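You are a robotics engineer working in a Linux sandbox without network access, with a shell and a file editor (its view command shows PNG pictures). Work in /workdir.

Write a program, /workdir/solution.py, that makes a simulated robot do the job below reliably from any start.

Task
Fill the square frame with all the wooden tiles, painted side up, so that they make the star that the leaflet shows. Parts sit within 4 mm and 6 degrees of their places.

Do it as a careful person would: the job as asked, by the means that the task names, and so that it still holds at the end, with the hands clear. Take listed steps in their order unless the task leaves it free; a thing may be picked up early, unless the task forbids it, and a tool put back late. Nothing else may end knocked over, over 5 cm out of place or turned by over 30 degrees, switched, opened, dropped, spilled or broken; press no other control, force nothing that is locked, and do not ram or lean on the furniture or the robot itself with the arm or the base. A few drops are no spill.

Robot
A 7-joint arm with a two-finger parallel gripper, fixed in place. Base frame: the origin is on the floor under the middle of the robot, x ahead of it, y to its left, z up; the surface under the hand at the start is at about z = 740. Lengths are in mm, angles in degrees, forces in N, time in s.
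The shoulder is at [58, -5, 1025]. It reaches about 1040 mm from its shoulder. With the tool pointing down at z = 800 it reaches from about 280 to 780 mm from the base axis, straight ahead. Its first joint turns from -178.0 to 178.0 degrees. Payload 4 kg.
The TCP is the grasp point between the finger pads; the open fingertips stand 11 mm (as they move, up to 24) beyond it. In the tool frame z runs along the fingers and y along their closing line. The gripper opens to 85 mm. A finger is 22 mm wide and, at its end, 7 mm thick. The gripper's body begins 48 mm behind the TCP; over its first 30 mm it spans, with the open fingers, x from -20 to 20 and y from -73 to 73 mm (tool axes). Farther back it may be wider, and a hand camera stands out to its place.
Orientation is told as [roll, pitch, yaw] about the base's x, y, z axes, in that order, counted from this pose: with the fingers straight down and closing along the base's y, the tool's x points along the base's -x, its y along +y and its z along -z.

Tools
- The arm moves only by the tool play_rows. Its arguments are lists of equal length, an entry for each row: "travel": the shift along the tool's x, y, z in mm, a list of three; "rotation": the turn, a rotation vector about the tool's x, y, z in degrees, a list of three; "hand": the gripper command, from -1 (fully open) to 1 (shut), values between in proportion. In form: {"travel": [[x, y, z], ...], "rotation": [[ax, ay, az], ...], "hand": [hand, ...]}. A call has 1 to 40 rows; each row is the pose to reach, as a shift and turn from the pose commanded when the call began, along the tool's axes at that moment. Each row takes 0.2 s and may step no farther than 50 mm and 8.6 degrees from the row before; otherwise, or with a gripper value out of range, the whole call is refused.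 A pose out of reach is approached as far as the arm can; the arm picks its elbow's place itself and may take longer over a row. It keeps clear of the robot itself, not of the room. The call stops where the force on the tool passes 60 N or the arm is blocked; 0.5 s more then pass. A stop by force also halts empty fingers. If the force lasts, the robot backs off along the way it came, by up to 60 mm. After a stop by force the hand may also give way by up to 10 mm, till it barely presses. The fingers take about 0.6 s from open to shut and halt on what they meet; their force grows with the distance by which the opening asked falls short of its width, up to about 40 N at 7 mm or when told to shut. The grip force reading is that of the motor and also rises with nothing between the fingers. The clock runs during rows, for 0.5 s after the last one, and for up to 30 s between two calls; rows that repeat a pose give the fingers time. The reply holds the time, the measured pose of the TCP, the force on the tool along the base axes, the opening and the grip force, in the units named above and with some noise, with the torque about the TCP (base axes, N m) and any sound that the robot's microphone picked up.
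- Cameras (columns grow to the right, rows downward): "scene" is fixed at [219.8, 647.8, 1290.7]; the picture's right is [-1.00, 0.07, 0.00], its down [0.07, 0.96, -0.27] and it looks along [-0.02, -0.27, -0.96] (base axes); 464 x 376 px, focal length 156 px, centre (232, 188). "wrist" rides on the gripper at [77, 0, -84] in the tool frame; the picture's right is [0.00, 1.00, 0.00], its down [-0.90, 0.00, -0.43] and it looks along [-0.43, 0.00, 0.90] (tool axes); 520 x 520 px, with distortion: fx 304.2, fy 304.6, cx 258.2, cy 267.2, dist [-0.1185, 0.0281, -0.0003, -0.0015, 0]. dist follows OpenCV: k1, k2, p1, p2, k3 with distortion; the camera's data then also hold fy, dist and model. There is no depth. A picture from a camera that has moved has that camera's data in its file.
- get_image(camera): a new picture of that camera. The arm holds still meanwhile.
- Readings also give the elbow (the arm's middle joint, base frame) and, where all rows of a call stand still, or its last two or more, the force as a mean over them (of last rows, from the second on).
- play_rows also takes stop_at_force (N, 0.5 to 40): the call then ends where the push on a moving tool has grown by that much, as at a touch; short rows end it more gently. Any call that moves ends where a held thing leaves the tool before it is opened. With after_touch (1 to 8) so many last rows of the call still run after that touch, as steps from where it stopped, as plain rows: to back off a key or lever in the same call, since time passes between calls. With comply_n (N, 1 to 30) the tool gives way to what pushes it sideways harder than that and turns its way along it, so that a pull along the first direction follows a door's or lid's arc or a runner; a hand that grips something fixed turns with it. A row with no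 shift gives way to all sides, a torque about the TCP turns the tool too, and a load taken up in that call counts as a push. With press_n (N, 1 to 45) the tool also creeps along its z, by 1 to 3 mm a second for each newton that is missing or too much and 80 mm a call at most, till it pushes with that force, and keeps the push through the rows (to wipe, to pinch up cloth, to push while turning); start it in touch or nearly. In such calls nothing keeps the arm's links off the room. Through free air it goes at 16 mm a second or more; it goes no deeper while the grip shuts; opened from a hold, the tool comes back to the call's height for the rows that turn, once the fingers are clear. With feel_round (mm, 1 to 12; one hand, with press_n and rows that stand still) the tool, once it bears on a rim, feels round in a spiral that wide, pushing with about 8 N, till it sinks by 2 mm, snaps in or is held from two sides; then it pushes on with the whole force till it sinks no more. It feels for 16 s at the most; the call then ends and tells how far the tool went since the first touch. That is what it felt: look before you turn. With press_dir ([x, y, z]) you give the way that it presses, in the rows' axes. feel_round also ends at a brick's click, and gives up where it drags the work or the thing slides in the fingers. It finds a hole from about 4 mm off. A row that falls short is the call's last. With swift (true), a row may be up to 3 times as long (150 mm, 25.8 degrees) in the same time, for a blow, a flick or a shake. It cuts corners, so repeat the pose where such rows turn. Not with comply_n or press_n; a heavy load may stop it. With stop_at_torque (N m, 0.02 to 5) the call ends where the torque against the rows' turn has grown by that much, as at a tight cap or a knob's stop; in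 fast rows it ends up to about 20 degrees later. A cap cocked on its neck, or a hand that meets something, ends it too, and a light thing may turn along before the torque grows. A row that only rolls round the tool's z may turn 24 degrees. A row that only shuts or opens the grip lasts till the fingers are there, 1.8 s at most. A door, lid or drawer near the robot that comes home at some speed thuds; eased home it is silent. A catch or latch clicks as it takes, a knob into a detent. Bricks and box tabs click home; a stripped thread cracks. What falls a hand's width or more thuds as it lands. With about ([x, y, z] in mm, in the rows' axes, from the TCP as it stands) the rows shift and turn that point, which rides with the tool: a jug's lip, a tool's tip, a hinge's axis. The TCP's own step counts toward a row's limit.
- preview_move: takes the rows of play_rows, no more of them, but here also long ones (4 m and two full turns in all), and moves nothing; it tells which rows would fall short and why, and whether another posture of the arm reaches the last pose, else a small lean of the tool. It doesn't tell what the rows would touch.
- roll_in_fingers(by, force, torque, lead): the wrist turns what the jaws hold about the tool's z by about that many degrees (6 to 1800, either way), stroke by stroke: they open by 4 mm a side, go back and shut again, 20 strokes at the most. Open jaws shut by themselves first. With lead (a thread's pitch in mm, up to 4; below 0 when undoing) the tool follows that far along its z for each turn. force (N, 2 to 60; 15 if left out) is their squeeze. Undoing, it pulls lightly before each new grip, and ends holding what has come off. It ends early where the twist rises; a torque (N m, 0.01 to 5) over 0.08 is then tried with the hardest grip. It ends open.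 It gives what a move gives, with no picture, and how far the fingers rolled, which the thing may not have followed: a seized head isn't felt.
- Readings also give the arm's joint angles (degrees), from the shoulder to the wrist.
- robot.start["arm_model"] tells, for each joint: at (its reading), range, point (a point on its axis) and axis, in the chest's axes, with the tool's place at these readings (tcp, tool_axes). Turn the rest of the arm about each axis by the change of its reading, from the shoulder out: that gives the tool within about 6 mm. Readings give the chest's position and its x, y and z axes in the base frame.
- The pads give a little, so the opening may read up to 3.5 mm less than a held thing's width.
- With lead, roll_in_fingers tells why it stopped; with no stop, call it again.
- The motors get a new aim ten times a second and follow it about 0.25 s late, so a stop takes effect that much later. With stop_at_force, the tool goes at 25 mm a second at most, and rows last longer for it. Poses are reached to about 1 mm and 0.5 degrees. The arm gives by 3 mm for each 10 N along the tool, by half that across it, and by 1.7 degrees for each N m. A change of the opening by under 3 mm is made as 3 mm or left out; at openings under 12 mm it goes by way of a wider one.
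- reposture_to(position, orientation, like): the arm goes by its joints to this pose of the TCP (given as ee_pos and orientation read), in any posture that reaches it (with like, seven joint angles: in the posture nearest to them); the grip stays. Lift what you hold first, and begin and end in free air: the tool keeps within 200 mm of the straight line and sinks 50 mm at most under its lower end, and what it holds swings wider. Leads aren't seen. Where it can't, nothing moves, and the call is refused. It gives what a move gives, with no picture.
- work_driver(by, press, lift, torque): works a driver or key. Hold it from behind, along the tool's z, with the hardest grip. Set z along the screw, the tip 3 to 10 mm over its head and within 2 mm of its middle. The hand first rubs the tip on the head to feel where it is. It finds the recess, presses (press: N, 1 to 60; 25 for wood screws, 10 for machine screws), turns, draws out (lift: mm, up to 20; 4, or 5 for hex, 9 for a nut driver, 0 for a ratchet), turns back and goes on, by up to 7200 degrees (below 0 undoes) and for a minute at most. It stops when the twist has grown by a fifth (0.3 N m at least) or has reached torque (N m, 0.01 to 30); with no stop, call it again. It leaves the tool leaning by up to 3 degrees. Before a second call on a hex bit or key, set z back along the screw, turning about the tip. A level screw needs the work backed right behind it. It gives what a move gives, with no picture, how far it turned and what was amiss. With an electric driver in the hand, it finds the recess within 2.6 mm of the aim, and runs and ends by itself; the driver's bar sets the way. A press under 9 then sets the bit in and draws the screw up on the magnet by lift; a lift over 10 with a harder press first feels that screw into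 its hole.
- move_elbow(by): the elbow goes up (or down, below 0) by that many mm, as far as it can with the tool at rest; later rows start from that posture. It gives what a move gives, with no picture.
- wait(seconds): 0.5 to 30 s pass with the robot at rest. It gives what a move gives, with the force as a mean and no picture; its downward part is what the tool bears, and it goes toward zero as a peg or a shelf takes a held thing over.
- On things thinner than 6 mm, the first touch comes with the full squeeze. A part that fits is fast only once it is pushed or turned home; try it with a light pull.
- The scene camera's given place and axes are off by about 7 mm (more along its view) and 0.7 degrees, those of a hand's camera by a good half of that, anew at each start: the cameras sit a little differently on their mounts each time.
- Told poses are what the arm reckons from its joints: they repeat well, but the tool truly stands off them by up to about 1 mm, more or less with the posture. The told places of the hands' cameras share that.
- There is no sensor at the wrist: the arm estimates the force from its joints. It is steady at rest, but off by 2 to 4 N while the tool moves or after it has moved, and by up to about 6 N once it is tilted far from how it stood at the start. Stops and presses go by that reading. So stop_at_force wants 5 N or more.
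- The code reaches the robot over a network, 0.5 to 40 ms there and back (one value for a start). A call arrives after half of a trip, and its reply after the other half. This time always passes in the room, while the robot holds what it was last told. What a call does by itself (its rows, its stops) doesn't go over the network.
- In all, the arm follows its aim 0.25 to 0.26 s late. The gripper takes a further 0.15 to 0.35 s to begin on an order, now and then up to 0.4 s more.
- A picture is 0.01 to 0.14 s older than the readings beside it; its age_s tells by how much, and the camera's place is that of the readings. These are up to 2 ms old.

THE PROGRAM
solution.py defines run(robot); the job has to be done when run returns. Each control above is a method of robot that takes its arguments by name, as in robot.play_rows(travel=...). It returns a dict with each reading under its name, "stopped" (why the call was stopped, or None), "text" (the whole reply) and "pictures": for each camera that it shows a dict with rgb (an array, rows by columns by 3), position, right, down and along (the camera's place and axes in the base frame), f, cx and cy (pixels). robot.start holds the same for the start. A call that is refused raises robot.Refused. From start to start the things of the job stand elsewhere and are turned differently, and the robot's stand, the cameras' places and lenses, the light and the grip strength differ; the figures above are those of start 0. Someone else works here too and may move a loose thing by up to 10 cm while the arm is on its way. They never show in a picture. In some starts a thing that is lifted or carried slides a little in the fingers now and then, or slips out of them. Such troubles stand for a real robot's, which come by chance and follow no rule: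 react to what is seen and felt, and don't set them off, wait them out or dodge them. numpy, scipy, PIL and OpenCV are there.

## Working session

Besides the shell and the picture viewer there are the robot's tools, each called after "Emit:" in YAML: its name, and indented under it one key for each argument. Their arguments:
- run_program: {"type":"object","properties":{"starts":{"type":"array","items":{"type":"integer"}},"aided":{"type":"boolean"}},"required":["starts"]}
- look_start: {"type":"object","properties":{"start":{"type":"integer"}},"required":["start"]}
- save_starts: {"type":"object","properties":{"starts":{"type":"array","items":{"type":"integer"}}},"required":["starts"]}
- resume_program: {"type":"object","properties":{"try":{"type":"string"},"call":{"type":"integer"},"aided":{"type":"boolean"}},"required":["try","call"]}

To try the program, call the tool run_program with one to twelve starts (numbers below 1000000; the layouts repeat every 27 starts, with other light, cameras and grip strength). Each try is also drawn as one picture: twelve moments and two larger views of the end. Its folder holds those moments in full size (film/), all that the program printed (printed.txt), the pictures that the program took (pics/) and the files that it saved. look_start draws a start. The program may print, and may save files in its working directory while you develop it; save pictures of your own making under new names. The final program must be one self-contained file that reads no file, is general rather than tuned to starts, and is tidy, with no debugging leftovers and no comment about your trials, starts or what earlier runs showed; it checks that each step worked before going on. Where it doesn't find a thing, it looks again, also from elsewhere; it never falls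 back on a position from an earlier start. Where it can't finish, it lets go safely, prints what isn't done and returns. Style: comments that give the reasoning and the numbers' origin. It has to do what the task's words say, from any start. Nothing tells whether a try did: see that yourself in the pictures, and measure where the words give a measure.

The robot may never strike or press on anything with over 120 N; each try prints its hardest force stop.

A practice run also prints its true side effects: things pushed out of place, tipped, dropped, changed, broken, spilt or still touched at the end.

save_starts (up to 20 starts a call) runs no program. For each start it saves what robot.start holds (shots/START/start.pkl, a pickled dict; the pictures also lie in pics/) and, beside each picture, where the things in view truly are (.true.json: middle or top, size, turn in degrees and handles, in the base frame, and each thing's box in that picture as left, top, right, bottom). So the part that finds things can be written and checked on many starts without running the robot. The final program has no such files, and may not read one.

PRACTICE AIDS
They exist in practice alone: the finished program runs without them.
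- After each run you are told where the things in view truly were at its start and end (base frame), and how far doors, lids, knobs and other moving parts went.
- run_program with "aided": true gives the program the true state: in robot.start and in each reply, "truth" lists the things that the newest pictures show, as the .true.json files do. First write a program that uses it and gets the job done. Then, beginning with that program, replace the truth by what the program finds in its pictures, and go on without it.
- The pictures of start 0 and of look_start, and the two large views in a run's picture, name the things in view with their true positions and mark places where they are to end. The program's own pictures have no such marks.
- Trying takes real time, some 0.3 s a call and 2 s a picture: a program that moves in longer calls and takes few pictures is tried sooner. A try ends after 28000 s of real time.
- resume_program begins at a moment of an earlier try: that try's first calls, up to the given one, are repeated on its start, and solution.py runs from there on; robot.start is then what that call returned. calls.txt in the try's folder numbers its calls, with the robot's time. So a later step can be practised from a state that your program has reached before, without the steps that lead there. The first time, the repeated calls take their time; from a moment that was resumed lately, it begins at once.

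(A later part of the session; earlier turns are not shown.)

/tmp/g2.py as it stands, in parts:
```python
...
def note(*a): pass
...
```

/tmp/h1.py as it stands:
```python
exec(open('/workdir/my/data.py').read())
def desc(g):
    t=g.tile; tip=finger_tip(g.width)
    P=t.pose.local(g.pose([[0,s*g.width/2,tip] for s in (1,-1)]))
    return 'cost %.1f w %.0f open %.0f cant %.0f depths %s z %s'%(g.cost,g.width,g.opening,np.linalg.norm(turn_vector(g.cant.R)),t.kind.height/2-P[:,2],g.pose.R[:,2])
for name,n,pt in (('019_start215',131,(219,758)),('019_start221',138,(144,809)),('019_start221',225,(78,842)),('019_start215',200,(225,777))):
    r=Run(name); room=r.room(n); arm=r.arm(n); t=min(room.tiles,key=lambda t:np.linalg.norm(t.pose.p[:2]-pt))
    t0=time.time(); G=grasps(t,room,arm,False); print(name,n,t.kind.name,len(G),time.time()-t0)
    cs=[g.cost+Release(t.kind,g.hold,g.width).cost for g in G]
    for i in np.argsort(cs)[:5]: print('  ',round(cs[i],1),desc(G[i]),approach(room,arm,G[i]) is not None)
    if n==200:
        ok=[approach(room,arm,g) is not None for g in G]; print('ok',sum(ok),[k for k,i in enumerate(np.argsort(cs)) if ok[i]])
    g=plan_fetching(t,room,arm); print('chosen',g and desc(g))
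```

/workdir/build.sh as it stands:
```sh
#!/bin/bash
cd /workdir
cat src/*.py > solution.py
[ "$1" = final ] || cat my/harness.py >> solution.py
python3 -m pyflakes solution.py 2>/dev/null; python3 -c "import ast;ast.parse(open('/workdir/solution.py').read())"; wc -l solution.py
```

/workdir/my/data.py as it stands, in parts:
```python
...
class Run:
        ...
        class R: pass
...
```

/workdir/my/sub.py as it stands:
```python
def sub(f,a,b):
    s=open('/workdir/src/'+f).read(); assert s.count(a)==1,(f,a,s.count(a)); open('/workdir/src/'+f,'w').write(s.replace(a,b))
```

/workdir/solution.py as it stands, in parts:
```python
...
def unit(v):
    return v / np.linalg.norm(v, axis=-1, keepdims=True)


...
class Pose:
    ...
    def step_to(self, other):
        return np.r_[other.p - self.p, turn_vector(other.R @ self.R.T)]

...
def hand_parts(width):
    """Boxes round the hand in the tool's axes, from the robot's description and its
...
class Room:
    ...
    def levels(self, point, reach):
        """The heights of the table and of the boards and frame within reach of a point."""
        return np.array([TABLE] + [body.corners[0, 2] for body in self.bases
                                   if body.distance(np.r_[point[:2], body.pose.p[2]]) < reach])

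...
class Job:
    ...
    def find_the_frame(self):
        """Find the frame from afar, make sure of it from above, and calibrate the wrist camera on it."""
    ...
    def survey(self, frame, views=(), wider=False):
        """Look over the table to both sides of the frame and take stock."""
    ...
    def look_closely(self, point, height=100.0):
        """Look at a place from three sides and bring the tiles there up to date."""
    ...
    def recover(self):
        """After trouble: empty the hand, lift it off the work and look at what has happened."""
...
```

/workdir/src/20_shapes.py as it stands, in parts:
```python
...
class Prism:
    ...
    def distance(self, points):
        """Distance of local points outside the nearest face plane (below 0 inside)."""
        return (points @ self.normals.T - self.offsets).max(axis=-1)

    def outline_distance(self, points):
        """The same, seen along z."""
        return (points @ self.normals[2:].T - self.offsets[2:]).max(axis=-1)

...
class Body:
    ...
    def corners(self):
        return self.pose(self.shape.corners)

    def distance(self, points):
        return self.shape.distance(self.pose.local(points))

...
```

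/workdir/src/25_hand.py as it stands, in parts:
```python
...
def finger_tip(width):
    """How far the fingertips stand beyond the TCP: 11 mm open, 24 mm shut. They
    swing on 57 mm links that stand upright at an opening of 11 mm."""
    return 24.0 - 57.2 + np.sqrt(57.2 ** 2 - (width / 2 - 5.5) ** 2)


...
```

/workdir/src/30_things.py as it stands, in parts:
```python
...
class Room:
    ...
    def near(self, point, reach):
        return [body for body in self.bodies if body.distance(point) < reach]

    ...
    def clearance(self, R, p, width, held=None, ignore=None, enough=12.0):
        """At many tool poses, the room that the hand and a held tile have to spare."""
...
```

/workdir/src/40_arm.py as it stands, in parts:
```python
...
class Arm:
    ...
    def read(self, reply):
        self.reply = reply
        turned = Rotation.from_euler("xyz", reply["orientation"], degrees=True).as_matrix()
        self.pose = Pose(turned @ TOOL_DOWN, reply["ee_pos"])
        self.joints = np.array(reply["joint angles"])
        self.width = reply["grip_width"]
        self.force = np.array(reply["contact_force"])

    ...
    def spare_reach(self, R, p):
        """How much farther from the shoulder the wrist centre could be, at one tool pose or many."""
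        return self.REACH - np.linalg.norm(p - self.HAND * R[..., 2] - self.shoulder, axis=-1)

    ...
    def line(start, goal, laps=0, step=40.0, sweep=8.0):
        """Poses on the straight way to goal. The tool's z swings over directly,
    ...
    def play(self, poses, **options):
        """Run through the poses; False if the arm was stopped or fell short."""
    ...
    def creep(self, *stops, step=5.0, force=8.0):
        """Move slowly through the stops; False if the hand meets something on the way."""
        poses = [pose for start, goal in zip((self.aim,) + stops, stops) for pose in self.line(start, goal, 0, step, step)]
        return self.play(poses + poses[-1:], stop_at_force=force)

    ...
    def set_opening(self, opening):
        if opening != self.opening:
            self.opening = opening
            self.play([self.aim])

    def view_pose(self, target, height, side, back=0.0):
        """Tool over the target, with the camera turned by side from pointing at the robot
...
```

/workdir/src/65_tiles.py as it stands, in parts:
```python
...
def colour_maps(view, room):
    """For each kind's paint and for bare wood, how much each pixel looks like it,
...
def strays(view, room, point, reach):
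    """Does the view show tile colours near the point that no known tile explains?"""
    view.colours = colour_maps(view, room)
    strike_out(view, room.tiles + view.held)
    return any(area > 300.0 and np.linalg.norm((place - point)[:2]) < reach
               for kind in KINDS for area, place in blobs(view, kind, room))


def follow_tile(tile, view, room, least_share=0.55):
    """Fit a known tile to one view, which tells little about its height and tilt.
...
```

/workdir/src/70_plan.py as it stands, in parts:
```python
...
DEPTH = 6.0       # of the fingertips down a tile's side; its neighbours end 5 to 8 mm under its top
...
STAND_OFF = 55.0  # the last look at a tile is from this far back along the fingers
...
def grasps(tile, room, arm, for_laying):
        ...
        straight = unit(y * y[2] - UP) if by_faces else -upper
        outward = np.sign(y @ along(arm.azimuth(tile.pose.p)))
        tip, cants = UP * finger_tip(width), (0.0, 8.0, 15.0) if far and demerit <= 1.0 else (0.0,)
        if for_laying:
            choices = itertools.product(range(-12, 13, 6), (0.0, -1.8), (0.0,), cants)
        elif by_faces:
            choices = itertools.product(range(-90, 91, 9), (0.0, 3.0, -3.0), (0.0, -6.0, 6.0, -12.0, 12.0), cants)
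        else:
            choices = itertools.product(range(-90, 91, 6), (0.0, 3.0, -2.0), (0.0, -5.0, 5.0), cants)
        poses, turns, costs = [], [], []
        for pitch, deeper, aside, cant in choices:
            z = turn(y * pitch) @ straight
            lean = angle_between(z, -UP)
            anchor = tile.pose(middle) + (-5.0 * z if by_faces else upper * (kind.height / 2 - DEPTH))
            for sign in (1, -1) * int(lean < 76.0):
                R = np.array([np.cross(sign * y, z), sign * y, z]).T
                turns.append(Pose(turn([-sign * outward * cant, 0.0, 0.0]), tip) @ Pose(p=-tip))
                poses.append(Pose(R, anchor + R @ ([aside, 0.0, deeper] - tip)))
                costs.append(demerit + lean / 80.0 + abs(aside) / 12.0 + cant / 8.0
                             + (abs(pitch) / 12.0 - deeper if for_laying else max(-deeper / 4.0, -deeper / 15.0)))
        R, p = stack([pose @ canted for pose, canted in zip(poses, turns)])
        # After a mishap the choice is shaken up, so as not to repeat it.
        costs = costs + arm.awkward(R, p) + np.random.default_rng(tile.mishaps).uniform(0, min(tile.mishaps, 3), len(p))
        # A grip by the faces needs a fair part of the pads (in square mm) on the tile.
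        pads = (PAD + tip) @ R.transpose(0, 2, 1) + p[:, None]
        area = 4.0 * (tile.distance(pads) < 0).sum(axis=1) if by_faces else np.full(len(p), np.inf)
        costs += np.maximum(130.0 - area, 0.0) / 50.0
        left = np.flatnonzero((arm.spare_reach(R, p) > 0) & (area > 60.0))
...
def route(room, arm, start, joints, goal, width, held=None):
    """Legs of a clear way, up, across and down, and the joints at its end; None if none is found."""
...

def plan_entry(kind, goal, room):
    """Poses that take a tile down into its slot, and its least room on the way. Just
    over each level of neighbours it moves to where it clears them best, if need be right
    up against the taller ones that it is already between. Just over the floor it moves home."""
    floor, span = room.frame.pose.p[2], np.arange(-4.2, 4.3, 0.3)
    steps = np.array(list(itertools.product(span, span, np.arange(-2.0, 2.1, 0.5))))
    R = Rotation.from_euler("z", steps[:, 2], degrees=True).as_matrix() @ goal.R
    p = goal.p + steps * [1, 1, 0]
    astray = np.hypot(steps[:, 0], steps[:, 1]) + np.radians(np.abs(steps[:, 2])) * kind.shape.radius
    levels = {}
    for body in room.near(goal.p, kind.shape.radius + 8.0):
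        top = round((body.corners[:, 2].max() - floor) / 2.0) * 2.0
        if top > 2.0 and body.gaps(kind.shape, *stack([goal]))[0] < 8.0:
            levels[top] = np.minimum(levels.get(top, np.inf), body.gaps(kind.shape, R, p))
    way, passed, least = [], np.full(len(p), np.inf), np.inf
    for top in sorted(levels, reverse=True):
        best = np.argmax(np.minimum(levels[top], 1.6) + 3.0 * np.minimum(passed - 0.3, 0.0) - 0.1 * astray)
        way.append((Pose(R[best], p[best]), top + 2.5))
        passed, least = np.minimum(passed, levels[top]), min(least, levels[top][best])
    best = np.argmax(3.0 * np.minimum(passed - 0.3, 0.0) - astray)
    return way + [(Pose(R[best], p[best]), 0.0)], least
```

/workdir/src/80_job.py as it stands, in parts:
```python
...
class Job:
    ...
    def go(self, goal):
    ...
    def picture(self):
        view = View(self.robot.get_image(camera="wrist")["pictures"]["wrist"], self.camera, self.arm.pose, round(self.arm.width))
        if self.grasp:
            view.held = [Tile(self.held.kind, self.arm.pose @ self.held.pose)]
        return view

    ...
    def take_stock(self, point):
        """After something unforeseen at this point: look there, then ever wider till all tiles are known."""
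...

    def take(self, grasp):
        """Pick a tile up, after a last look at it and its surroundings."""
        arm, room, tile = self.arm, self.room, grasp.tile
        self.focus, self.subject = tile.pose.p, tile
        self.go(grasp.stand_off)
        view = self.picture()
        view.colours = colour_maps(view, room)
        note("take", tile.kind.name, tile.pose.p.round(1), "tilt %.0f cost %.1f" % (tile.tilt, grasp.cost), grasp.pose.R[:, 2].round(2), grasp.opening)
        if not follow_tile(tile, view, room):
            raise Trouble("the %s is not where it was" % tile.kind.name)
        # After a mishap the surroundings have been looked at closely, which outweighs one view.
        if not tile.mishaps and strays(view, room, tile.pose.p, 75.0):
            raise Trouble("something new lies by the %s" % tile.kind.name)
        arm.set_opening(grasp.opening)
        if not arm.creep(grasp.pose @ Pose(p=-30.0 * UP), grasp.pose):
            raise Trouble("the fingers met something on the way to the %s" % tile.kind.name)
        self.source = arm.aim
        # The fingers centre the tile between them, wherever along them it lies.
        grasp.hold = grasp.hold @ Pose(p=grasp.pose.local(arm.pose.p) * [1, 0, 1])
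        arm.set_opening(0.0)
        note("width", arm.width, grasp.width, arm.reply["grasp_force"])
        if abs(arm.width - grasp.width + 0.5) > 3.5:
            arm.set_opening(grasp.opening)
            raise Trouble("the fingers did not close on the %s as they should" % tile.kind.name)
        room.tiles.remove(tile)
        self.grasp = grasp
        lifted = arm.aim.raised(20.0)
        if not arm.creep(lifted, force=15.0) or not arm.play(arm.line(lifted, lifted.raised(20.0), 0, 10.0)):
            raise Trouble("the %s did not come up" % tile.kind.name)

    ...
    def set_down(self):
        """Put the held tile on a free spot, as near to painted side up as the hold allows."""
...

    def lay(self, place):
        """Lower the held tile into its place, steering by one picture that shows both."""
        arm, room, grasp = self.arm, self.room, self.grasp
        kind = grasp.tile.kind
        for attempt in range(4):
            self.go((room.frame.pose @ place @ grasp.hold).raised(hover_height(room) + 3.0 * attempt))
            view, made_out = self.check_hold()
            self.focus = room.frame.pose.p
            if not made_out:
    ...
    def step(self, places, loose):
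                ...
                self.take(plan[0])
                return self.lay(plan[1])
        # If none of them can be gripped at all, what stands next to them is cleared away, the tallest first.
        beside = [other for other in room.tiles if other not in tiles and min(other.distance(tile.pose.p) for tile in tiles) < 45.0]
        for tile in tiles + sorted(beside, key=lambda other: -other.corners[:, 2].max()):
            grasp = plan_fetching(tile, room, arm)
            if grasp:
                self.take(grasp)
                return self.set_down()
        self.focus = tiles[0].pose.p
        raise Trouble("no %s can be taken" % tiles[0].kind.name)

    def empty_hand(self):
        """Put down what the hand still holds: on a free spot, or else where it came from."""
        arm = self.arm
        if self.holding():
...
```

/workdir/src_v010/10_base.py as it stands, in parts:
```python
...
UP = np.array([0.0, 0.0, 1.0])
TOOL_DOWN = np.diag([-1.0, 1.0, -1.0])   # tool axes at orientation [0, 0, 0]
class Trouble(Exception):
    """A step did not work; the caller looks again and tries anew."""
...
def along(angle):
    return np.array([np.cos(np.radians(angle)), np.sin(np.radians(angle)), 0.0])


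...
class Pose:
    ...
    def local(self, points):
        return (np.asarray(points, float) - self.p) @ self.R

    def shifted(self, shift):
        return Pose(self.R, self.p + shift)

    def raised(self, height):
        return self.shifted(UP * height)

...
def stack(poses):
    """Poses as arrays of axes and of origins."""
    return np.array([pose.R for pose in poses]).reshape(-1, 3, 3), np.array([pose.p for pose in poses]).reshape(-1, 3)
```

```bash
cd /workdir && cat > /tmp/p5.py <<'EOF'
exec(open('my/sub.py').read())
sub('70_plan.py','''            choices = itertools.product(range(-90, 91, 6), (0.0, 3.0, -2.0), (0.0, -5.0, 5.0), cants)
''','''            choices = itertools.product(range(-90, 91, 6), (0.0, 3.0, -2.0, -4.5), (0.0, -5.0, 5.0), cants)
''')
sub('70_plan.py','''            anchor = tile.pose(middle) + (-5.0 * z if by_faces else upper * (kind.height / 2 - DEPTH))
''','''            anchor = tile.pose(middle) + (-5.0 * z if by_faces else upper * (kind.height / 2 - DEPTH))
            anchor += z * width / 2 * np.sin(np.radians(cant))   # the depth counts for the higher finger
''')
sub('70_plan.py','''max(-deeper / 4.0, -deeper / 15.0)))''','''max(-deeper, 0.0) ** 2 / 8.0 - deeper / 15.0))''')
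sub('70_plan.py','''def plan_entry(kind, goal, room):''','''def plan_dragging(tile, room, arm):
    """For a tile that can't be gripped: a pose in which the shut fingers press on it, and the
    shift that drags it to where it has more room or is nearer to the robot. Or None."""
    shape, middle, low = tile.shape, tile.pose.p, tile.corners[:, 2].min()
    rise = shape.normals @ tile.pose.R[2]
    top = middle + UP * (shape.offsets[rise > 0.01] / rise[rise > 0.01]).min()
    shifts = np.array([along(angle) * length for angle in range(0, 360, 15) for length in (20.0, 45.0)])
    p = middle + shifts[:, None] * np.linspace(0.0, 1.0, 8)[:, None]
    # On its way it must not meet anything, nor leave what it lies on.
    spare = np.minimum(-room.table.shape.outline_distance(room.table.pose.local(p)) - 30.0, 25.0)
    for body in room.near(middle, 120.0):
        if body.corners[:, 2].max() > low + 3.0 and body is not tile:
            gaps = body.gaps(shape, np.tile(tile.pose.R, (spare.size, 1, 1)), p.reshape(-1, 3))
            spare = np.minimum(spare, gaps.reshape(spare.shape))
        elif body in room.boards and body.distance(np.r_[middle[:2], body.pose.p[2]]) < 0:
            spare = np.minimum(spare, -body.shape.outline_distance(body.pose.local(p)))
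    merit = spare[:, -1] + 0.3 * np.minimum(arm.spare_reach(TOOL_DOWN, p[:, -1]), 40.0)
    merit[spare.min(axis=1) < np.minimum(spare[:, 0], 2.0) - 0.5] = -np.inf
    for i in [i for i in np.argsort(-merit) if merit[i] > -np.inf]:
        for side in (-90.0, -270.0, -135.0, -225.0, -180.0):
            pose = arm.view_pose(top, finger_tip(0.0), side)
            stops = [pose.raised(STAND_OFF), pose, pose.shifted(shifts[i])]
            legs, joints = route(room, arm, arm.aim, arm.joints, stops[0], arm.opening)
            if (legs and arm.legs(stops[0], joints, stops[1:])[0]
                    and room.clearance(*stack([stop.raised(3.0) for stop in stops]), 0.0, ignore=tile).min() > 1.0):
                return pose, shifts[i]
    return None


def plan_entry(kind, goal, room):''')
sub('80_job.py','''    def lay(self, place):''','''    def drag(self, tile, pose, shift):
        """Drag a tile along under the shut fingertips, which grip it better than what it lies on does."""
        arm = self.arm
        self.look_before(tile, pose.raised(STAND_OFF))
        note("drag", tile.kind.name, tile.pose.p.round(1), shift.round(), pose.R[:, 2].round(2))
        arm.set_opening(0.0)
        if not arm.creep(pose.raised(12.0), pose.raised(-10.0), step=4.0, force=6.0):
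            arm.play(arm.line(arm.aim, arm.aim.shifted(shift), 0, 2.5), press_n=6.0, press_dir=(-UP @ arm.aim.R).tolist())
            tile.pose = tile.pose.shifted(shift)
        arm.creep(arm.aim.raised(STAND_OFF), force=20.0)
        arm.aim = arm.pose   # pressing has shifted the pose that the robot counts from
        self.take_stock(tile.pose.p)

    def lay(self, place):''')
sub('80_job.py','''    def take(self, grasp):
        """Pick a tile up, after a last look at it and its surroundings."""
        arm, room, tile = self.arm, self.room, grasp.tile
        self.focus, self.subject = tile.pose.p, tile
        self.go(grasp.stand_off)
        view = self.picture()
        view.colours = colour_maps(view, room)
        note("take", tile.kind.name, tile.pose.p.round(1), "tilt %.0f cost %.1f" % (tile.tilt, grasp.cost), grasp.pose.R[:, 2].round(2), grasp.opening)
        if not follow_tile(tile, view, room):
            raise Trouble("the %s is not where it was" % tile.kind.name)
        # After a mishap the surroundings have been looked at closely, which outweighs one view.
        if not tile.mishaps and strays(view, room, tile.pose.p, 75.0):
            raise Trouble("something new lies by the %s" % tile.kind.name)
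        arm.set_opening(grasp.opening)
''','''    def look_before(self, tile, pose):
        """Go to a pose over a tile and have a last look at it and its surroundings."""
        room = self.room
        self.focus, self.subject = tile.pose.p, tile
        self.go(pose)
        view = self.picture()
        view.colours = colour_maps(view, room)
        if not follow_tile(tile, view, room):
            raise Trouble("the %s is not where it was" % tile.kind.name)
        # After a mishap the surroundings have been looked at closely, which outweighs one view.
        if not tile.mishaps and strays(view, room, tile.pose.p, 75.0):
            raise Trouble("something new lies by the %s" % tile.kind.name)

    def take(self, grasp):
        """Pick a tile up."""
        arm, room, tile = self.arm, self.room, grasp.tile
        note("take", tile.kind.name, tile.pose.p.round(1), "tilt %.0f cost %.1f" % (tile.tilt, grasp.cost), grasp.pose.R[:, 2].round(2), grasp.opening)
        self.look_before(tile, grasp.stand_off)
        arm.set_opening(grasp.opening)
''')
sub('80_job.py','''                return self.set_down()
        self.focus = tiles[0].pose.p
''','''                return self.set_down()
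        for tile in tiles:
            plan = plan_dragging(tile, room, arm)
            if plan:
                return self.drag(tile, *plan)
        self.focus = tiles[0].pose.p
''')
EOF
python3 /tmp/p5.py; cat >> /tmp/h1.py <<'EOF'
    t0=time.time(); d=plan_dragging(t,room,arm); print('drag',d and (d[0].p,d[0].R[:,2],d[1]),time.time()-t0)
EOF
python3 /tmp/h1.py; cat my/exp_flip.py | head -40
```

```text
019_start215 131 white triangle 464 0.410449743270874
   2.0 cost 2.0 w 46 open 63 cant 0 depths [8.85 8.85] z [ 0.23  0.2  -0.95] True
   2.1 cost 2.1 w 46 open 63 cant 0 depths [8.74 8.74] z [ 0.31  0.27 -0.91] True
   2.1 cost 2.1 w 46 open 63 cant 0 depths [8.74 8.74] z [-0.27  0.31 -0.91] True
   2.2 cost 2.2 w 46 open 63 cant 0 depths [8.6 8.6] z [ 0.38  0.33 -0.87] True
   2.2 cost 2.2 w 46 open 63 cant 0 depths [8.6 8.6] z [-0.33  0.38 -0.87] True
fetch: cost 2.0, of it release 0.0, fall 0 46.0 [ 0.23  0.2  -0.95] [-0.31  0.    0.95]
chosen cost 2.0 w 46 open 63 cant 0 depths [8.85 8.85] z [ 0.23  0.2  -0.95]
drag (array([218.13, 752.87, 795.03]), array([ 0.05,  0.24, -0.97]), array([-11.65, -43.47,   0.  ])) 0.03160238265991211
019_start221 138 white triangle 9 0.27443528175354004
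   5.3 cost 5.1 w 46 open 52 cant 0 depths [4.82 4.82] z [-0.64  0.5  -0.59] True
   5.8 cost 5.6 w 46 open 52 cant 0 depths [0.78 0.78] z [-0.64  0.5  -0.59] True
   5.9 cost 5.6 w 46 open 52 cant 0 depths [0.67 0.67] z [-0.68  0.54 -0.5 ] True
   7.2 cost 7.2 w 33 open 39 cant 15 depths [0.56 8.79] z [ 0.17  0.28 -0.94] True
   7.2 cost 7.2 w 33 open 39 cant 15 depths [8.79 0.56] z [ 0.17  0.28 -0.94] True
fetch: cost 5.3, of it release 0.2, fall 0 46.0 [-0.64  0.5  -0.59] [-0.81 -0.    0.59]
chosen cost 5.1 w 46 open 52 cant 0 depths [4.82 4.82] z [-0.64  0.5  -0.59]
drag (array([143.15, 801.54, 778.3 ]), array([ 0.04,  0.34, -0.94]), array([ 38.97, -22.5 ,   0.  ])) 0.022272825241088867
019_start221 225 yellow diamond 123 0.25698351860046387
   1.5 cost 1.4 w 33 open 50 cant 8 depths [9.66 6.  ] z [ 0.42  0.42 -0.8 ] True
   1.5 cost 1.4 w 33 open 50 cant 8 depths [6.   9.66] z [ 0.42  0.42 -0.8 ] True
   1.7 cost 1.5 w 33 open 50 cant 8 depths [6.   9.36] z [ 0.49  0.46 -0.74] True
   1.7 cost 1.5 w 33 open 50 cant 8 depths [9.36 6.  ] z [ 0.49  0.46 -0.74] True
   1.7 cost 1.6 w 33 open 50 cant 8 depths [ 8.43 12.09] z [ 0.42  0.42 -0.8 ] True
fetch: cost 1.5, of it release 0.1, fall 0 32.526911934581186 [ 0.42  0.42 -0.8 ] [-0.59 -0.    0.81]
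chosen cost 1.4 w 33 open 50 cant 8 depths [9.66 6.  ] z [ 0.42  0.42 -0.8 ]
drag (array([ 78.28, 832.26, 798.33]), array([ 0.01,  0.44, -0.9 ]), array([ -0., -45.,   0.])) 0.02292799949645996
019_start215 200 white triangle 0 0.24066567420959473
ok 0 []
chosen None
drag (array([223.62, 770.18, 790.67]), array([ 0.06,  0.3 , -0.95]), array([45.,  0.,  0.])) 0.03360557556152344

def _work(self):
    frame, views = self.find_the_frame(); self.focus = frame.pose.p
    self.survey(frame, views)
    room, arm = self.room, self.arm
    dice = np.random.default_rng(int(abs(frame.pose.p[0])))
    for k in range(20):
        kind = (RED, TRIANGLE, YELLOW, RED, TRIANGLE, SQUARE)[k % 6]
        try:
            for goal in ('side', 'flat'):
                tiles = [t for t in room.tiles if t.kind is kind]
                if goal == 'side':
                    if any(80 < t.tilt < 100 for t in tiles): continue
                    tiles.sort(key=lambda t: (t.tilt < 150, abs(np.linalg.norm((t.pose.p - arm.shoulder)[:2]) - 560)))
                    Release.TO_GO = np.array([14.0, 14.0, 0.0])
                else:
                    tiles = [t for t in tiles if 80 < t.tilt < 100]
                    Release.TO_GO = np.array([12.0, 0.0, 6.0])
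                for tile in tiles[:2]:
                    if not tile.examined and not tile.flat: self.look_closely(tile.pose.p)
                    tile.mishaps = int(dice.choice([0, 0, 1, 2])) if goal == 'flat' else 0
                    g = plan_fetching(tile, room, arm)
                    if not g: continue
                    before = tile.tilt; tile.mishaps = 1
                    self.take(g); rest = list(room.tiles)
                    self.set_down()
                    rel = Release(kind, g.hold, g.width)
                    new = min([t for t in room.tiles if t.kind is kind], key=lambda t: np.linalg.norm(t.pose.p - self.focus))
                    note("EXP", goal, kind.name[:3], "tilt %.0f -> %.0f moved %.0f" % (before, new.tilt, np.linalg.norm((new.pose.p - self.focus)[:2])), "fall %.0f cost %.1f" % (rel.fall, rel.cost), rel.down,
                         "steady %.1f" % rel.steadiness(kind.shape, g.hold, g.width, rel.down[None])[0], g.hold.inverse().p, g.hold.inverse().R[:, 0])
                    break
        except Trouble as t:
            note("TROUBLE", t); Release.TO_GO = np.array([12.0, 0.0, 6.0]); self.recover()
Job.work = _work
```

```bash
cd /workdir && cat > my/exp_drag.py <<'EOF'

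def _work(self):
    frame, views = self.find_the_frame(); self.focus = frame.pose.p
    self.survey(frame, views)
    room, arm = self.room, self.arm
    todo = sorted(room.tiles, key=lambda t: (t.flat and t.corners[:, 2].min() > 745, -np.linalg.norm(t.pose.p[:2])))[:9]
    for t0 in todo:
        try:
            tile = min([t for t in room.tiles if t.kind is t0.kind], key=lambda t: np.linalg.norm(t.pose.p - t0.pose.p))
            if not tile.flat: self.look_closely(tile.pose.p)
            d = plan_dragging(tile, room, arm)
            if not d: note("EXP none", tile.kind.name, tile.pose.p); continue
            before, tilt = tile.pose, tile.tilt
            self.drag(tile, *d)
            new = min([t for t in room.tiles if t.kind is tile.kind], key=lambda t: np.linalg.norm(t.pose.p - before.p - d[1]))
            note("EXP", tile.kind.name[:3], before.p, "tilt %.0f -> %.0f" % (tilt, new.tilt), "want", d[1], "got", before.step_to(new.pose), "lean", d[0].R[:, 2])
        except Trouble as t:
            note("TROUBLE", t); self.recover()
Job.work = _work
EOF
./build.sh && cat my/exp_drag.py >> solution.py
```

```text
2002 solution.py
```

Emit:
run_program:
  starts: [221,202]

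```text
start 221: the program ran to its end; ended at 381 s after 167 calls; force stops 0; side effects: none; picture: runs/020_start221/film.png
truly, at the start (base frame, mm): square tile frame middle [325.0, 504.0, 748.0], turned -45.0 degrees; square tile middle [-64.0, 700.0, 764.0], turned 77.0 degrees; square tile middle [181.0, 687.0, 764.0], turned 79.0 degrees; square tile middle [501.0, 131.0, 764.0], turned 177.0 degrees; square tile middle [499.0, 382.0, 764.0], turned -11.0 degrees; triangle tile middle [67.0, 559.0, 764.0], turned 43.0 degrees; triangle tile middle [145.0, 806.0, 748.0], turned 97.0 degrees; triangle tile middle [509.0, 248.0, 764.0], turned -48.0 degrees; triangle tile middle [640.0, 217.0, 764.0], turned 19.0 degrees; diamond tile middle [14.0, 635.0, 766.0], turned -58.0 degrees; diamond tile middle [79.0, 844.0, 766.0], turned -14.0 degrees; diamond tile middle [322.0, 303.0, 764.0], turned 116.0 degrees; diamond tile middle [558.0, 197.0, 766.0], turned -49.0 degrees; diamond tile middle [15.0, 753.0, 769.0], turned -57.0 degrees; diamond tile middle [128.0, 608.0, 769.0], turned -56.0 degrees; diamond tile middle [406.0, 202.0, 769.0], turned -117.0 degrees
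truly, at the end (base frame, mm): square tile frame middle [325.0, 504.0, 748.0], turned -45.0 degrees; square tile middle [-60.0, 718.0, 764.0], turned 77.0 degrees; square tile middle [203.0, 650.0, 764.0], turned 79.0 degrees; square tile middle [501.0, 132.0, 764.0], turned 177.0 degrees; square tile middle [485.0, 391.0, 764.0], turned -11.0 degrees; triangle tile middle [67.0, 559.0, 764.0], turned 43.0 degrees; triangle tile middle [183.0, 783.0, 748.0], turned 97.0 degrees; triangle tile middle [509.0, 248.0, 764.0], turned -48.0 degrees; triangle tile middle [604.0, 239.0, 764.0], turned 19.0 degrees; diamond tile middle [27.0, 650.0, 766.0], turned -58.0 degrees; diamond tile middle [74.0, 819.0, 772.0], turned -2.0 degrees; diamond tile middle [320.0, 304.0, 763.0], turned 116.0 degrees; diamond tile middle [558.0, 197.0, 766.0], turned -49.0 degrees; diamond tile middle [25.0, 732.0, 772.0], turned 4.0 degrees; diamond tile middle [128.0, 608.0, 769.0], turned -56.0 degrees; diamond tile middle [406.0, 202.0, 769.0], turned -117.0 degrees
Not laid: green square, green square, green square, green square, white triangle, white triangle, white triangle, white triangle, yellow diamond, yellow diamond, yellow diamond, yellow diamond, red diamond, red diamond, red diamond, red diamond
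t 380.8 cpu 44 troubles 0

start 202: the program ran to its end; ended at 370 s after 167 calls; force stops 0; side effects: none; picture: runs/020_start202/film.png
truly, at the start (base frame, mm): square tile frame middle [301.0, 496.0, 748.0], turned -45.0 degrees; square tile middle [-72.0, 727.0, 759.0], turned -87.0 degrees; square tile middle [231.0, 648.0, 764.0], turned 90.0 degrees; square tile middle [477.0, 151.0, 764.0], turned -56.0 degrees; square tile middle [478.0, 425.0, 764.0], turned 87.0 degrees; triangle tile middle [72.0, 551.0, 764.0], turned 174.0 degrees; triangle tile middle [138.0, 757.0, 764.0], turned -9.0 degrees; triangle tile middle [477.0, 265.0, 764.0], turned 36.0 degrees; triangle tile middle [639.0, 219.0, 764.0], turned -20.0 degrees; diamond tile middle [11.0, 608.0, 766.0], turned -114.0 degrees; diamond tile middle [54.0, 829.0, 764.0], turned 97.0 degrees; diamond tile middle [346.0, 296.0, 766.0], turned -146.0 degrees; diamond tile middle [556.0, 203.0, 766.0], turned 111.0 degrees; diamond tile middle [30.0, 734.0, 769.0], turned -53.0 degrees; diamond tile middle [151.0, 596.0, 769.0], turned -53.0 degrees; diamond tile middle [422.0, 225.0, 769.0], turned -49.0 degrees
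truly, at the end (base frame, mm): square tile frame middle [301.0, 496.0, 748.0], turned -45.0 degrees; square tile middle [-77.0, 730.0, 758.0], turned -84.0 degrees; square tile middle [212.0, 649.0, 764.0], turned 90.0 degrees; square tile middle [477.0, 151.0, 764.0], turned -56.0 degrees; square tile middle [478.0, 406.0, 764.0], turned 87.0 degrees; triangle tile middle [72.0, 551.0, 764.0], turned 174.0 degrees; triangle tile middle [137.0, 716.0, 764.0], turned -9.0 degrees; triangle tile middle [477.0, 265.0, 764.0], turned 36.0 degrees; triangle tile middle [605.0, 238.0, 764.0], turned -21.0 degrees; diamond tile middle [22.0, 621.0, 766.0], turned -114.0 degrees; diamond tile middle [47.0, 833.0, 762.0], turned 94.0 degrees; diamond tile middle [346.0, 296.0, 766.0], turned -146.0 degrees; diamond tile middle [556.0, 203.0, 766.0], turned 111.0 degrees; diamond tile middle [31.0, 730.0, 769.0], turned -46.0 degrees; diamond tile middle [112.0, 607.0, 769.0], turned -53.0 degrees; diamond tile middle [422.0, 225.0, 769.0], turned -49.0 degrees
Not laid: green square, green square, green square, green square, white triangle, white triangle, white triangle, white triangle, yellow diamond, yellow diamond, yellow diamond, yellow diamond, red diamond, red diamond, red diamond, red diamond
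t 370.1 cpu 43 troubles 0
```

```bash
cd /workdir && ./build.sh; grep -h "EXP\|TROUBLE\|Trace" runs/020_*/log.txt | cut -c1-200
```

```text
2002 solution.py
[50 112] EXP yel [ 53.49 828.38 763.57] tilt 21 -> 18 want [-45.   0.   0.] got [-6.6   3.9  -1.87  3.43  0.97 -3.13] lean [-0.    0.41 -0.91]
[69 152] EXP gre [-72.32 727.25 759.2 ] tilt 21 -> 18 want [-43.47  11.65   0.  ] got [-5.24  2.12 -1.41  1.56  2.27  2.74] lean [-0.02  0.14 -0.99]
[83 184] EXP whi [142.33 756.6  764.  ] tilt 0 -> 0 want [ -0. -45.   0.] got [ -0.36 -41.91   0.     0.    -0.     0.07] lean [ 0.02  0.21 -0.98]
[97 216] EXP red [ 29.42 734.01 769.5 ] tilt 0 -> 0 want [ -0. -45.   0.] got [   1.34   -3.97    0.      0.      0.   -172.31] lean [-0.01  0.14 -0.99]
[111 246] EXP gre [229.75 648.23 764.  ] tilt 0 -> 0 want [-20.   0.   0.] got [-18.18   0.9    0.    -0.    -0.     0.02] lean [ 0.  0. -1.]
[124 276] EXP whi [643.14 218.49 764.  ] tilt 0 -> 0 want [-38.97  22.5    0.  ] got [-32.91  18.22   0.     0.     0.    -0.52] lean [ 0.  0. -1.]
[138 306] EXP gre [477.59 425.57 764.  ] tilt 0 -> 0 want [ -0. -20.   0.] got [ -0.31 -19.38   0.     0.     0.    -0.02] lean [ 0.  0. -1.]
[152 338] EXP red [150.74 595.9  769.5 ] tilt 0 -> 0 want [-43.47  11.65   0.  ] got [-39.76  11.03   0.     0.    -0.     0.52] lean [ 0.  0. -1.]
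[166 368] EXP yel [  9.81 607.61 766.5 ] tilt 0 -> 0 want [14.14 14.14  0.  ] got [11.66 12.86  0.   -0.    0.    0.04] lean [ 0.  0. -1.]
[45 110] EXP whi [142.88 810.64 748.  ] tilt 0 -> 0 want [ 38.97 -22.5    0.  ] got [ 38.54 -23.38   0.     0.     0.     0.22] lean [ 0.03  0.34 -0.94]
[64 151] EXP whi [644.43 218.18 764.  ] tilt 0 -> 0 want [-38.97  22.5    0.  ] got [-35.46  22.09   0.    -0.     0.    -0.43] lean [ 0.  0. -1.]
[83 190] EXP yel [321.13 301.68 763.56] tilt 21 -> 19 want [-31.82  31.82   0.  ] got [ -1.11   2.06  -0.39 -43.38  43.64 168.99] lean [ 0.  0. -1.]
[97 225] EXP yel [ 77.1  842.88 766.5 ] tilt 0 -> 93 want [ -0. -45.   0.] got [  -4.21  -23.85    6.66   14.37  123.94 -117.74] lean [ 0.01  0.44 -0.9 ]
[111 258] EXP red [ 14.85 751.3  769.5 ] tilt 0 -> 92 want [ 11.65 -43.47   0.  ] got [   8.81  -20.08    3.9     7.03  122.52 -118.02] lean [-0.01  0.17 -0.98]
[125 291] EXP gre [181.04 685.55 764.  ] tilt 0 -> 0 want [ 22.5  -38.97   0.  ] got [ 20.75 -36.86   0.    -0.    -0.     0.05] lean [ 0.  0. -1.]
[139 321] EXP gre [-64.37 698.29 764.  ] tilt 0 -> 0 want [ 5.18 19.32  0.  ] got [ 4.24 18.56  0.    0.   -0.   -0.36] lean [-0.01  0.03 -1.  ]
[153 350] EXP yel [ 14.62 633.64 766.5 ] tilt 0 -> 0 want [14.14 14.14  0.  ] got [12.08 15.23  0.   -0.   -0.   -0.24] lean [ 0.  0. -1.]
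[166 379] EXP gre [497.65 381.19 764.  ] tilt 0 -> 0 want [-17.32  10.     0.  ] got [-13.62   8.7    0.    -0.     0.    -0.12] lean [ 0.  0. -1.]
```

```bash
cd /workdir && python3 - <<'EOF'
import re
exec(open('my/sub.py').read())
s=open('src/70_plan.py').read()
a=s.index('def plan_dragging'); b=s.index('def plan_entry')
s=s[:a]+'''def slides(tile, room, arm):
    """The level shifts that a tile has room for, first those that bring it into the open and into reach."""
    middle, low = tile.pose.p, tile.corners[:, 2].min()
    shifts = np.array([along(angle) * length for angle in range(0, 360, 15) for length in (20.0, 45.0)])
    p = middle + shifts[:, None] * np.linspace(0.0, 1.0, 8)[:, None]
    # On its way it must not meet anything, nor leave what it lies on.
    spare = np.minimum(-room.table.shape.outline_distance(room.table.pose.local(p)) - 30.0, 25.0)
    for body in room.near(middle, 120.0):
        if body.corners[:, 2].max() > low + 3.0 and body is not tile:
            gaps = body.gaps(tile.shape, np.tile(tile.pose.R, (spare.size, 1, 1)), p.reshape(-1, 3))
            spare = np.minimum(spare, gaps.reshape(spare.shape))
        elif body in room.boards and body.shape.outline_distance(body.pose.local(middle)) < 0:
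            spare = np.minimum(spare, -body.shape.outline_distance(body.pose.local(p)))
    merit = spare[:, -1] + 0.3 * np.minimum(arm.spare_reach(TOOL_DOWN, p[:, -1]), 40.0)
    free = spare.min(axis=1) > np.minimum(spare[:, 0], 2.0) - 0.5
    return shifts[free][np.argsort(-merit[free])]


def plan_sliding(tile, room, arm):
    """For a tile that can't be gripped: where the shut fingers start, their shift, and whether
    they drag the tile by its top, for want of room to push it from behind. Or None."""
    middle, tip = tile.pose.p, hand_parts(0)[0].corners[:4]
    tip = np.vstack([tip, tip * [1, -1, 1]])
    rise = tile.shape.normals @ tile.pose.R[2]
    top = middle + UP * (tile.shape.offsets[rise > 0.01] / rise[rise > 0.01]).min()
    for shift, dragging, side in itertools.product(slides(tile, room, arm), (False, True), (-90, -270, -135, -225, -180)):
        way = unit(shift)
        gap = 0.0 if dragging else 14.0
        # Pressed behind its middle, a tall tile doesn't topple.
        point = top - way * (6.0 if dragging else ((middle - tile.corners) @ way).max() + gap)
        if not dragging:
            point[2] = room.levels(point, 15.0).max() + 4.0
        pose = arm.view_pose(point, finger_tip(0.0), side)
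        corners = pose(tip)
        pose = pose.shifted(point - corners[corners[:, 2] < corners[:, 2].min() + 1.0].mean(axis=0))
        stops = [pose.raised(STAND_OFF), pose, pose.shifted(shift + way * gap / 2)]
        if (room.clearance(*stack(arm.line(*stops[:2], 0, 10.0)), 0.0, ignore=tile if dragging else None).min() > 1.0
                and room.clearance(*stack(arm.line(*stops[1:], 0, 10.0)), 0.0, ignore=tile).min() > 1.0
                and point[2] < top[2] - 0.3 * gap + 0.1):
            legs, joints = route(room, arm, arm.aim, arm.joints, stops[0], arm.opening)
            if legs and arm.legs(stops[0], joints, stops[1:])[0]:
                return pose, stops[2].p - pose.p, dragging
    return None


'''+s[b:]
open('src/70_plan.py','w').write(s)
s=open('src/80_job.py').read()
a=s.index('    def drag(self'); b=s.index('    def lay(self')
s=s[:a]+'''    def slide(self, tile, pose, shift, dragging):
        """Push a tile with the shut fingers, or drag it: they grip better than what it lies on does."""
        arm = self.arm
        note("slide", tile.kind.name, tile.pose.p.round(1), shift.round(), pose.R[:, 2].round(2), dragging)
        self.look_before(tile, pose.raised(STAND_OFF))
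        arm.set_opening(0.0)
        touched = not arm.creep(pose.raised(-10.0 * dragging), step=4.0, force=6.0)
        if dragging and touched:
            arm.play(arm.line(arm.aim, arm.aim.shifted(shift), 0, 2.5), press_n=6.0, press_dir=(-UP @ arm.aim.R).tolist())
        elif not dragging and not touched:
            arm.creep(pose.shifted(shift), step=3.0)
        arm.creep(arm.aim.raised(STAND_OFF), force=20.0)
        arm.aim = arm.pose   # pressing shifts the pose that the robot counts from
        self.take_stock(tile.pose.p + shift / 2)

'''+s[b:]
s=s.replace('plan_dragging(tile','plan_sliding(tile').replace('self.drag(tile','self.slide(tile')
open('src/80_job.py','w').write(s)
EOF
sed -i 's/plan_dragging/plan_sliding/; s/self.drag(/self.slide(/; s/"lean", d\[0\].R\[:, 2\]/"lean", d[0].R[:, 2], d[2]/' my/exp_drag.py; sed -i 's/plan_dragging/plan_sliding/; s/,d\[1\]),time/,d[1],d[2]),time/' /tmp/h1.py; python3 /tmp/h1.py | grep drag; ./build.sh && cat my/exp_drag.py >> solution.py
```

```text
drag (array([221.  , 764.94, 796.88]), array([ 0.06,  0.27, -0.96]), array([-11.65, -43.47,   0.  ]), True) 0.06520390510559082
drag (array([138.6 , 810.69, 780.82]), array([ 0.04,  0.37, -0.93]), array([ 38.97, -22.5 ,   0.  ]), True) 0.049909114837646484
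drag (array([ 78.41, 844.15, 801.48]), array([ 0.01,  0.47, -0.88]), array([ -0., -45.,   0.]), True) 0.05019235610961914
drag (array([181.17, 778.01, 784.88]), array([ 0.04,  0.27, -0.96]), array([52.,  0.,  0.]), False) 0.034871578216552734
2020 solution.py
```

Emit:
run_program:
  starts: [221,202,214]

```text
start 221: the program ran to its end; ended at 370 s after 159 calls; force stops 0; side effects: none; picture: runs/021_start221/film.png
truly, at the start (base frame, mm): square tile frame middle [325.0, 504.0, 748.0], turned -45.0 degrees; square tile middle [-64.0, 700.0, 764.0], turned 77.0 degrees; square tile middle [181.0, 687.0, 764.0], turned 79.0 degrees; square tile middle [501.0, 131.0, 764.0], turned 177.0 degrees; square tile middle [499.0, 382.0, 764.0], turned -11.0 degrees; triangle tile middle [67.0, 559.0, 764.0], turned 43.0 degrees; triangle tile middle [145.0, 806.0, 748.0], turned 97.0 degrees; triangle tile middle [509.0, 248.0, 764.0], turned -48.0 degrees; triangle tile middle [640.0, 217.0, 764.0], turned 19.0 degrees; diamond tile middle [14.0, 635.0, 766.0], turned -58.0 degrees; diamond tile middle [79.0, 844.0, 766.0], turned -14.0 degrees; diamond tile middle [322.0, 303.0, 764.0], turned 116.0 degrees; diamond tile middle [558.0, 197.0, 766.0], turned -49.0 degrees; diamond tile middle [15.0, 753.0, 769.0], turned -57.0 degrees; diamond tile middle [128.0, 608.0, 769.0], turned -56.0 degrees; diamond tile middle [406.0, 202.0, 769.0], turned -117.0 degrees
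truly, at the end (base frame, mm): square tile frame middle [325.0, 504.0, 748.0], turned -45.0 degrees; square tile middle [-56.0, 685.0, 764.0], turned 92.0 degrees; square tile middle [202.0, 653.0, 764.0], turned 81.0 degrees; square tile middle [501.0, 132.0, 764.0], turned 177.0 degrees; square tile middle [481.0, 392.0, 764.0], turned -22.0 degrees; triangle tile middle [67.0, 559.0, 764.0], turned 43.0 degrees; triangle tile middle [185.0, 784.0, 748.0], turned 97.0 degrees; triangle tile middle [509.0, 248.0, 764.0], turned -48.0 degrees; triangle tile middle [605.0, 237.0, 764.0], turned 18.0 degrees; diamond tile middle [30.0, 655.0, 766.0], turned -53.0 degrees; diamond tile middle [79.0, 802.0, 766.0], turned -13.0 degrees; diamond tile middle [305.0, 329.0, 757.0], turned 136.0 degrees; diamond tile middle [558.0, 197.0, 766.0], turned -49.0 degrees; diamond tile middle [16.0, 717.0, 769.0], turned -41.0 degrees; diamond tile middle [128.0, 608.0, 769.0], turned -56.0 degrees; diamond tile middle [406.0, 202.0, 769.0], turned -117.0 degrees
Not laid: green square, green square, green square, green square, white triangle, white triangle, white triangle, white triangle, yellow diamond, yellow diamond, yellow diamond, yellow diamond, red diamond, red diamond, red diamond, red diamond
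t 370.0 cpu 43 troubles 0

start 202: the program ran to its end; ended at 355 s after 162 calls; force stops 0; side effects: none; picture: runs/021_start202/film.png
truly, at the start (base frame, mm): square tile frame middle [301.0, 496.0, 748.0], turned -45.0 degrees; square tile middle [-72.0, 727.0, 759.0], turned -87.0 degrees; square tile middle [231.0, 648.0, 764.0], turned 90.0 degrees; square tile middle [477.0, 151.0, 764.0], turned -56.0 degrees; square tile middle [478.0, 425.0, 764.0], turned 87.0 degrees; triangle tile middle [72.0, 551.0, 764.0], turned 174.0 degrees; triangle tile middle [138.0, 757.0, 764.0], turned -9.0 degrees; triangle tile middle [477.0, 265.0, 764.0], turned 36.0 degrees; triangle tile middle [639.0, 219.0, 764.0], turned -20.0 degrees; diamond tile middle [11.0, 608.0, 766.0], turned -114.0 degrees; diamond tile middle [54.0, 829.0, 764.0], turned 97.0 degrees; diamond tile middle [346.0, 296.0, 766.0], turned -146.0 degrees; diamond tile middle [556.0, 203.0, 766.0], turned 111.0 degrees; diamond tile middle [30.0, 734.0, 769.0], turned -53.0 degrees; diamond tile middle [151.0, 596.0, 769.0], turned -53.0 degrees; diamond tile middle [422.0, 225.0, 769.0], turned -49.0 degrees
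truly, at the end (base frame, mm): square tile frame middle [301.0, 496.0, 748.0], turned -45.0 degrees; square tile middle [-99.0, 732.0, 748.0], turned -84.0 degrees; square tile middle [213.0, 644.0, 764.0], turned 90.0 degrees; square tile middle [477.0, 151.0, 764.0], turned -56.0 degrees; square tile middle [484.0, 407.0, 764.0], turned 87.0 degrees; triangle tile middle [72.0, 551.0, 764.0], turned 174.0 degrees; triangle tile middle [138.0, 715.0, 764.0], turned -9.0 degrees; triangle tile middle [477.0, 265.0, 764.0], turned 36.0 degrees; triangle tile middle [602.0, 240.0, 764.0], turned -20.0 degrees; diamond tile middle [26.0, 617.0, 766.0], turned -114.0 degrees; diamond tile middle [-1.0, 818.0, 758.0], turned 144.0 degrees; diamond tile middle [346.0, 296.0, 766.0], turned -146.0 degrees; diamond tile middle [556.0, 203.0, 766.0], turned 111.0 degrees; diamond tile middle [32.0, 700.0, 769.0], turned -42.0 degrees; diamond tile middle [150.0, 605.0, 769.0], turned -41.0 degrees; diamond tile middle [422.0, 225.0, 769.0], turned -49.0 degrees
Not laid: green square, green square, green square, green square, white triangle, white triangle, white triangle, white triangle, yellow diamond, yellow diamond, yellow diamond, yellow diamond, red diamond, red diamond, red diamond, red diamond
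t 355.1 cpu 42 troubles 1 [39 84] TROUBLE the yellow diamond is not where it was

start 214: the program ran to its end; ended at 385 s after 176 calls; force stops 0; side effects: none; picture: runs/021_start214/film.png
truly, at the start (base frame, mm): square tile frame middle [324.0, 441.0, 748.0], turned -43.0 degrees; square tile middle [-60.0, 616.0, 764.0], turned 80.0 degrees; square tile middle [211.0, 586.0, 764.0], turned -37.0 degrees; square tile middle [486.0, 49.0, 764.0], turned 101.0 degrees; square tile middle [458.0, 356.0, 764.0], turned -25.0 degrees; triangle tile middle [80.0, 426.0, 752.0], turned -68.0 degrees; triangle tile middle [193.0, 685.0, 756.0], turned 51.0 degrees; triangle tile middle [476.0, 196.0, 764.0], turned 45.0 degrees; triangle tile middle [668.0, 163.0, 748.0], turned 14.0 degrees; diamond tile middle [44.0, 544.0, 766.0], turned -49.0 degrees; diamond tile middle [49.0, 796.0, 756.0], turned -147.0 degrees; diamond tile middle [312.0, 226.0, 766.0], turned -168.0 degrees; diamond tile middle [546.0, 136.0, 766.0], turned -47.0 degrees; diamond tile middle [27.0, 660.0, 769.0], turned -48.0 degrees; diamond tile middle [161.0, 534.0, 769.0], turned -48.0 degrees; diamond tile middle [383.0, 128.0, 767.0], turned 30.0 degrees
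truly, at the end (base frame, mm): square tile frame middle [324.0, 441.0, 748.0], turned -43.0 degrees; square tile middle [-38.0, 616.0, 764.0], turned 85.0 degrees; square tile middle [194.0, 601.0, 764.0], turned -37.0 degrees; square tile middle [486.0, 49.0, 764.0], turned 101.0 degrees; square tile middle [453.0, 340.0, 764.0], turned -25.0 degrees; triangle tile middle [69.0, 427.0, 752.0], turned -69.0 degrees; triangle tile middle [216.0, 672.0, 756.0], turned 43.0 degrees; triangle tile middle [476.0, 196.0, 764.0], turned 45.0 degrees; diamond tile middle [44.0, 544.0, 766.0], turned -49.0 degrees; diamond tile middle [16.0, 774.0, 756.0], turned -144.0 degrees; diamond tile middle [312.0, 226.0, 766.0], turned -168.0 degrees; diamond tile middle [546.0, 136.0, 766.0], turned -47.0 degrees; diamond tile middle [35.0, 663.0, 769.0], turned -59.0 degrees; diamond tile middle [161.0, 534.0, 769.0], turned -48.0 degrees; diamond tile middle [315.0, 145.0, 756.0], turned 77.0 degrees; diamond tile middle [414.0, 264.0, 769.0], turned -45.0 degrees
Not laid: green square, green square, green square, green square, white triangle, white triangle, white triangle, white triangle, yellow diamond, yellow diamond, yellow diamond, yellow diamond, red diamond, red diamond, red diamond, red diamond
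t 385.4 cpu 43 troubles 0
```

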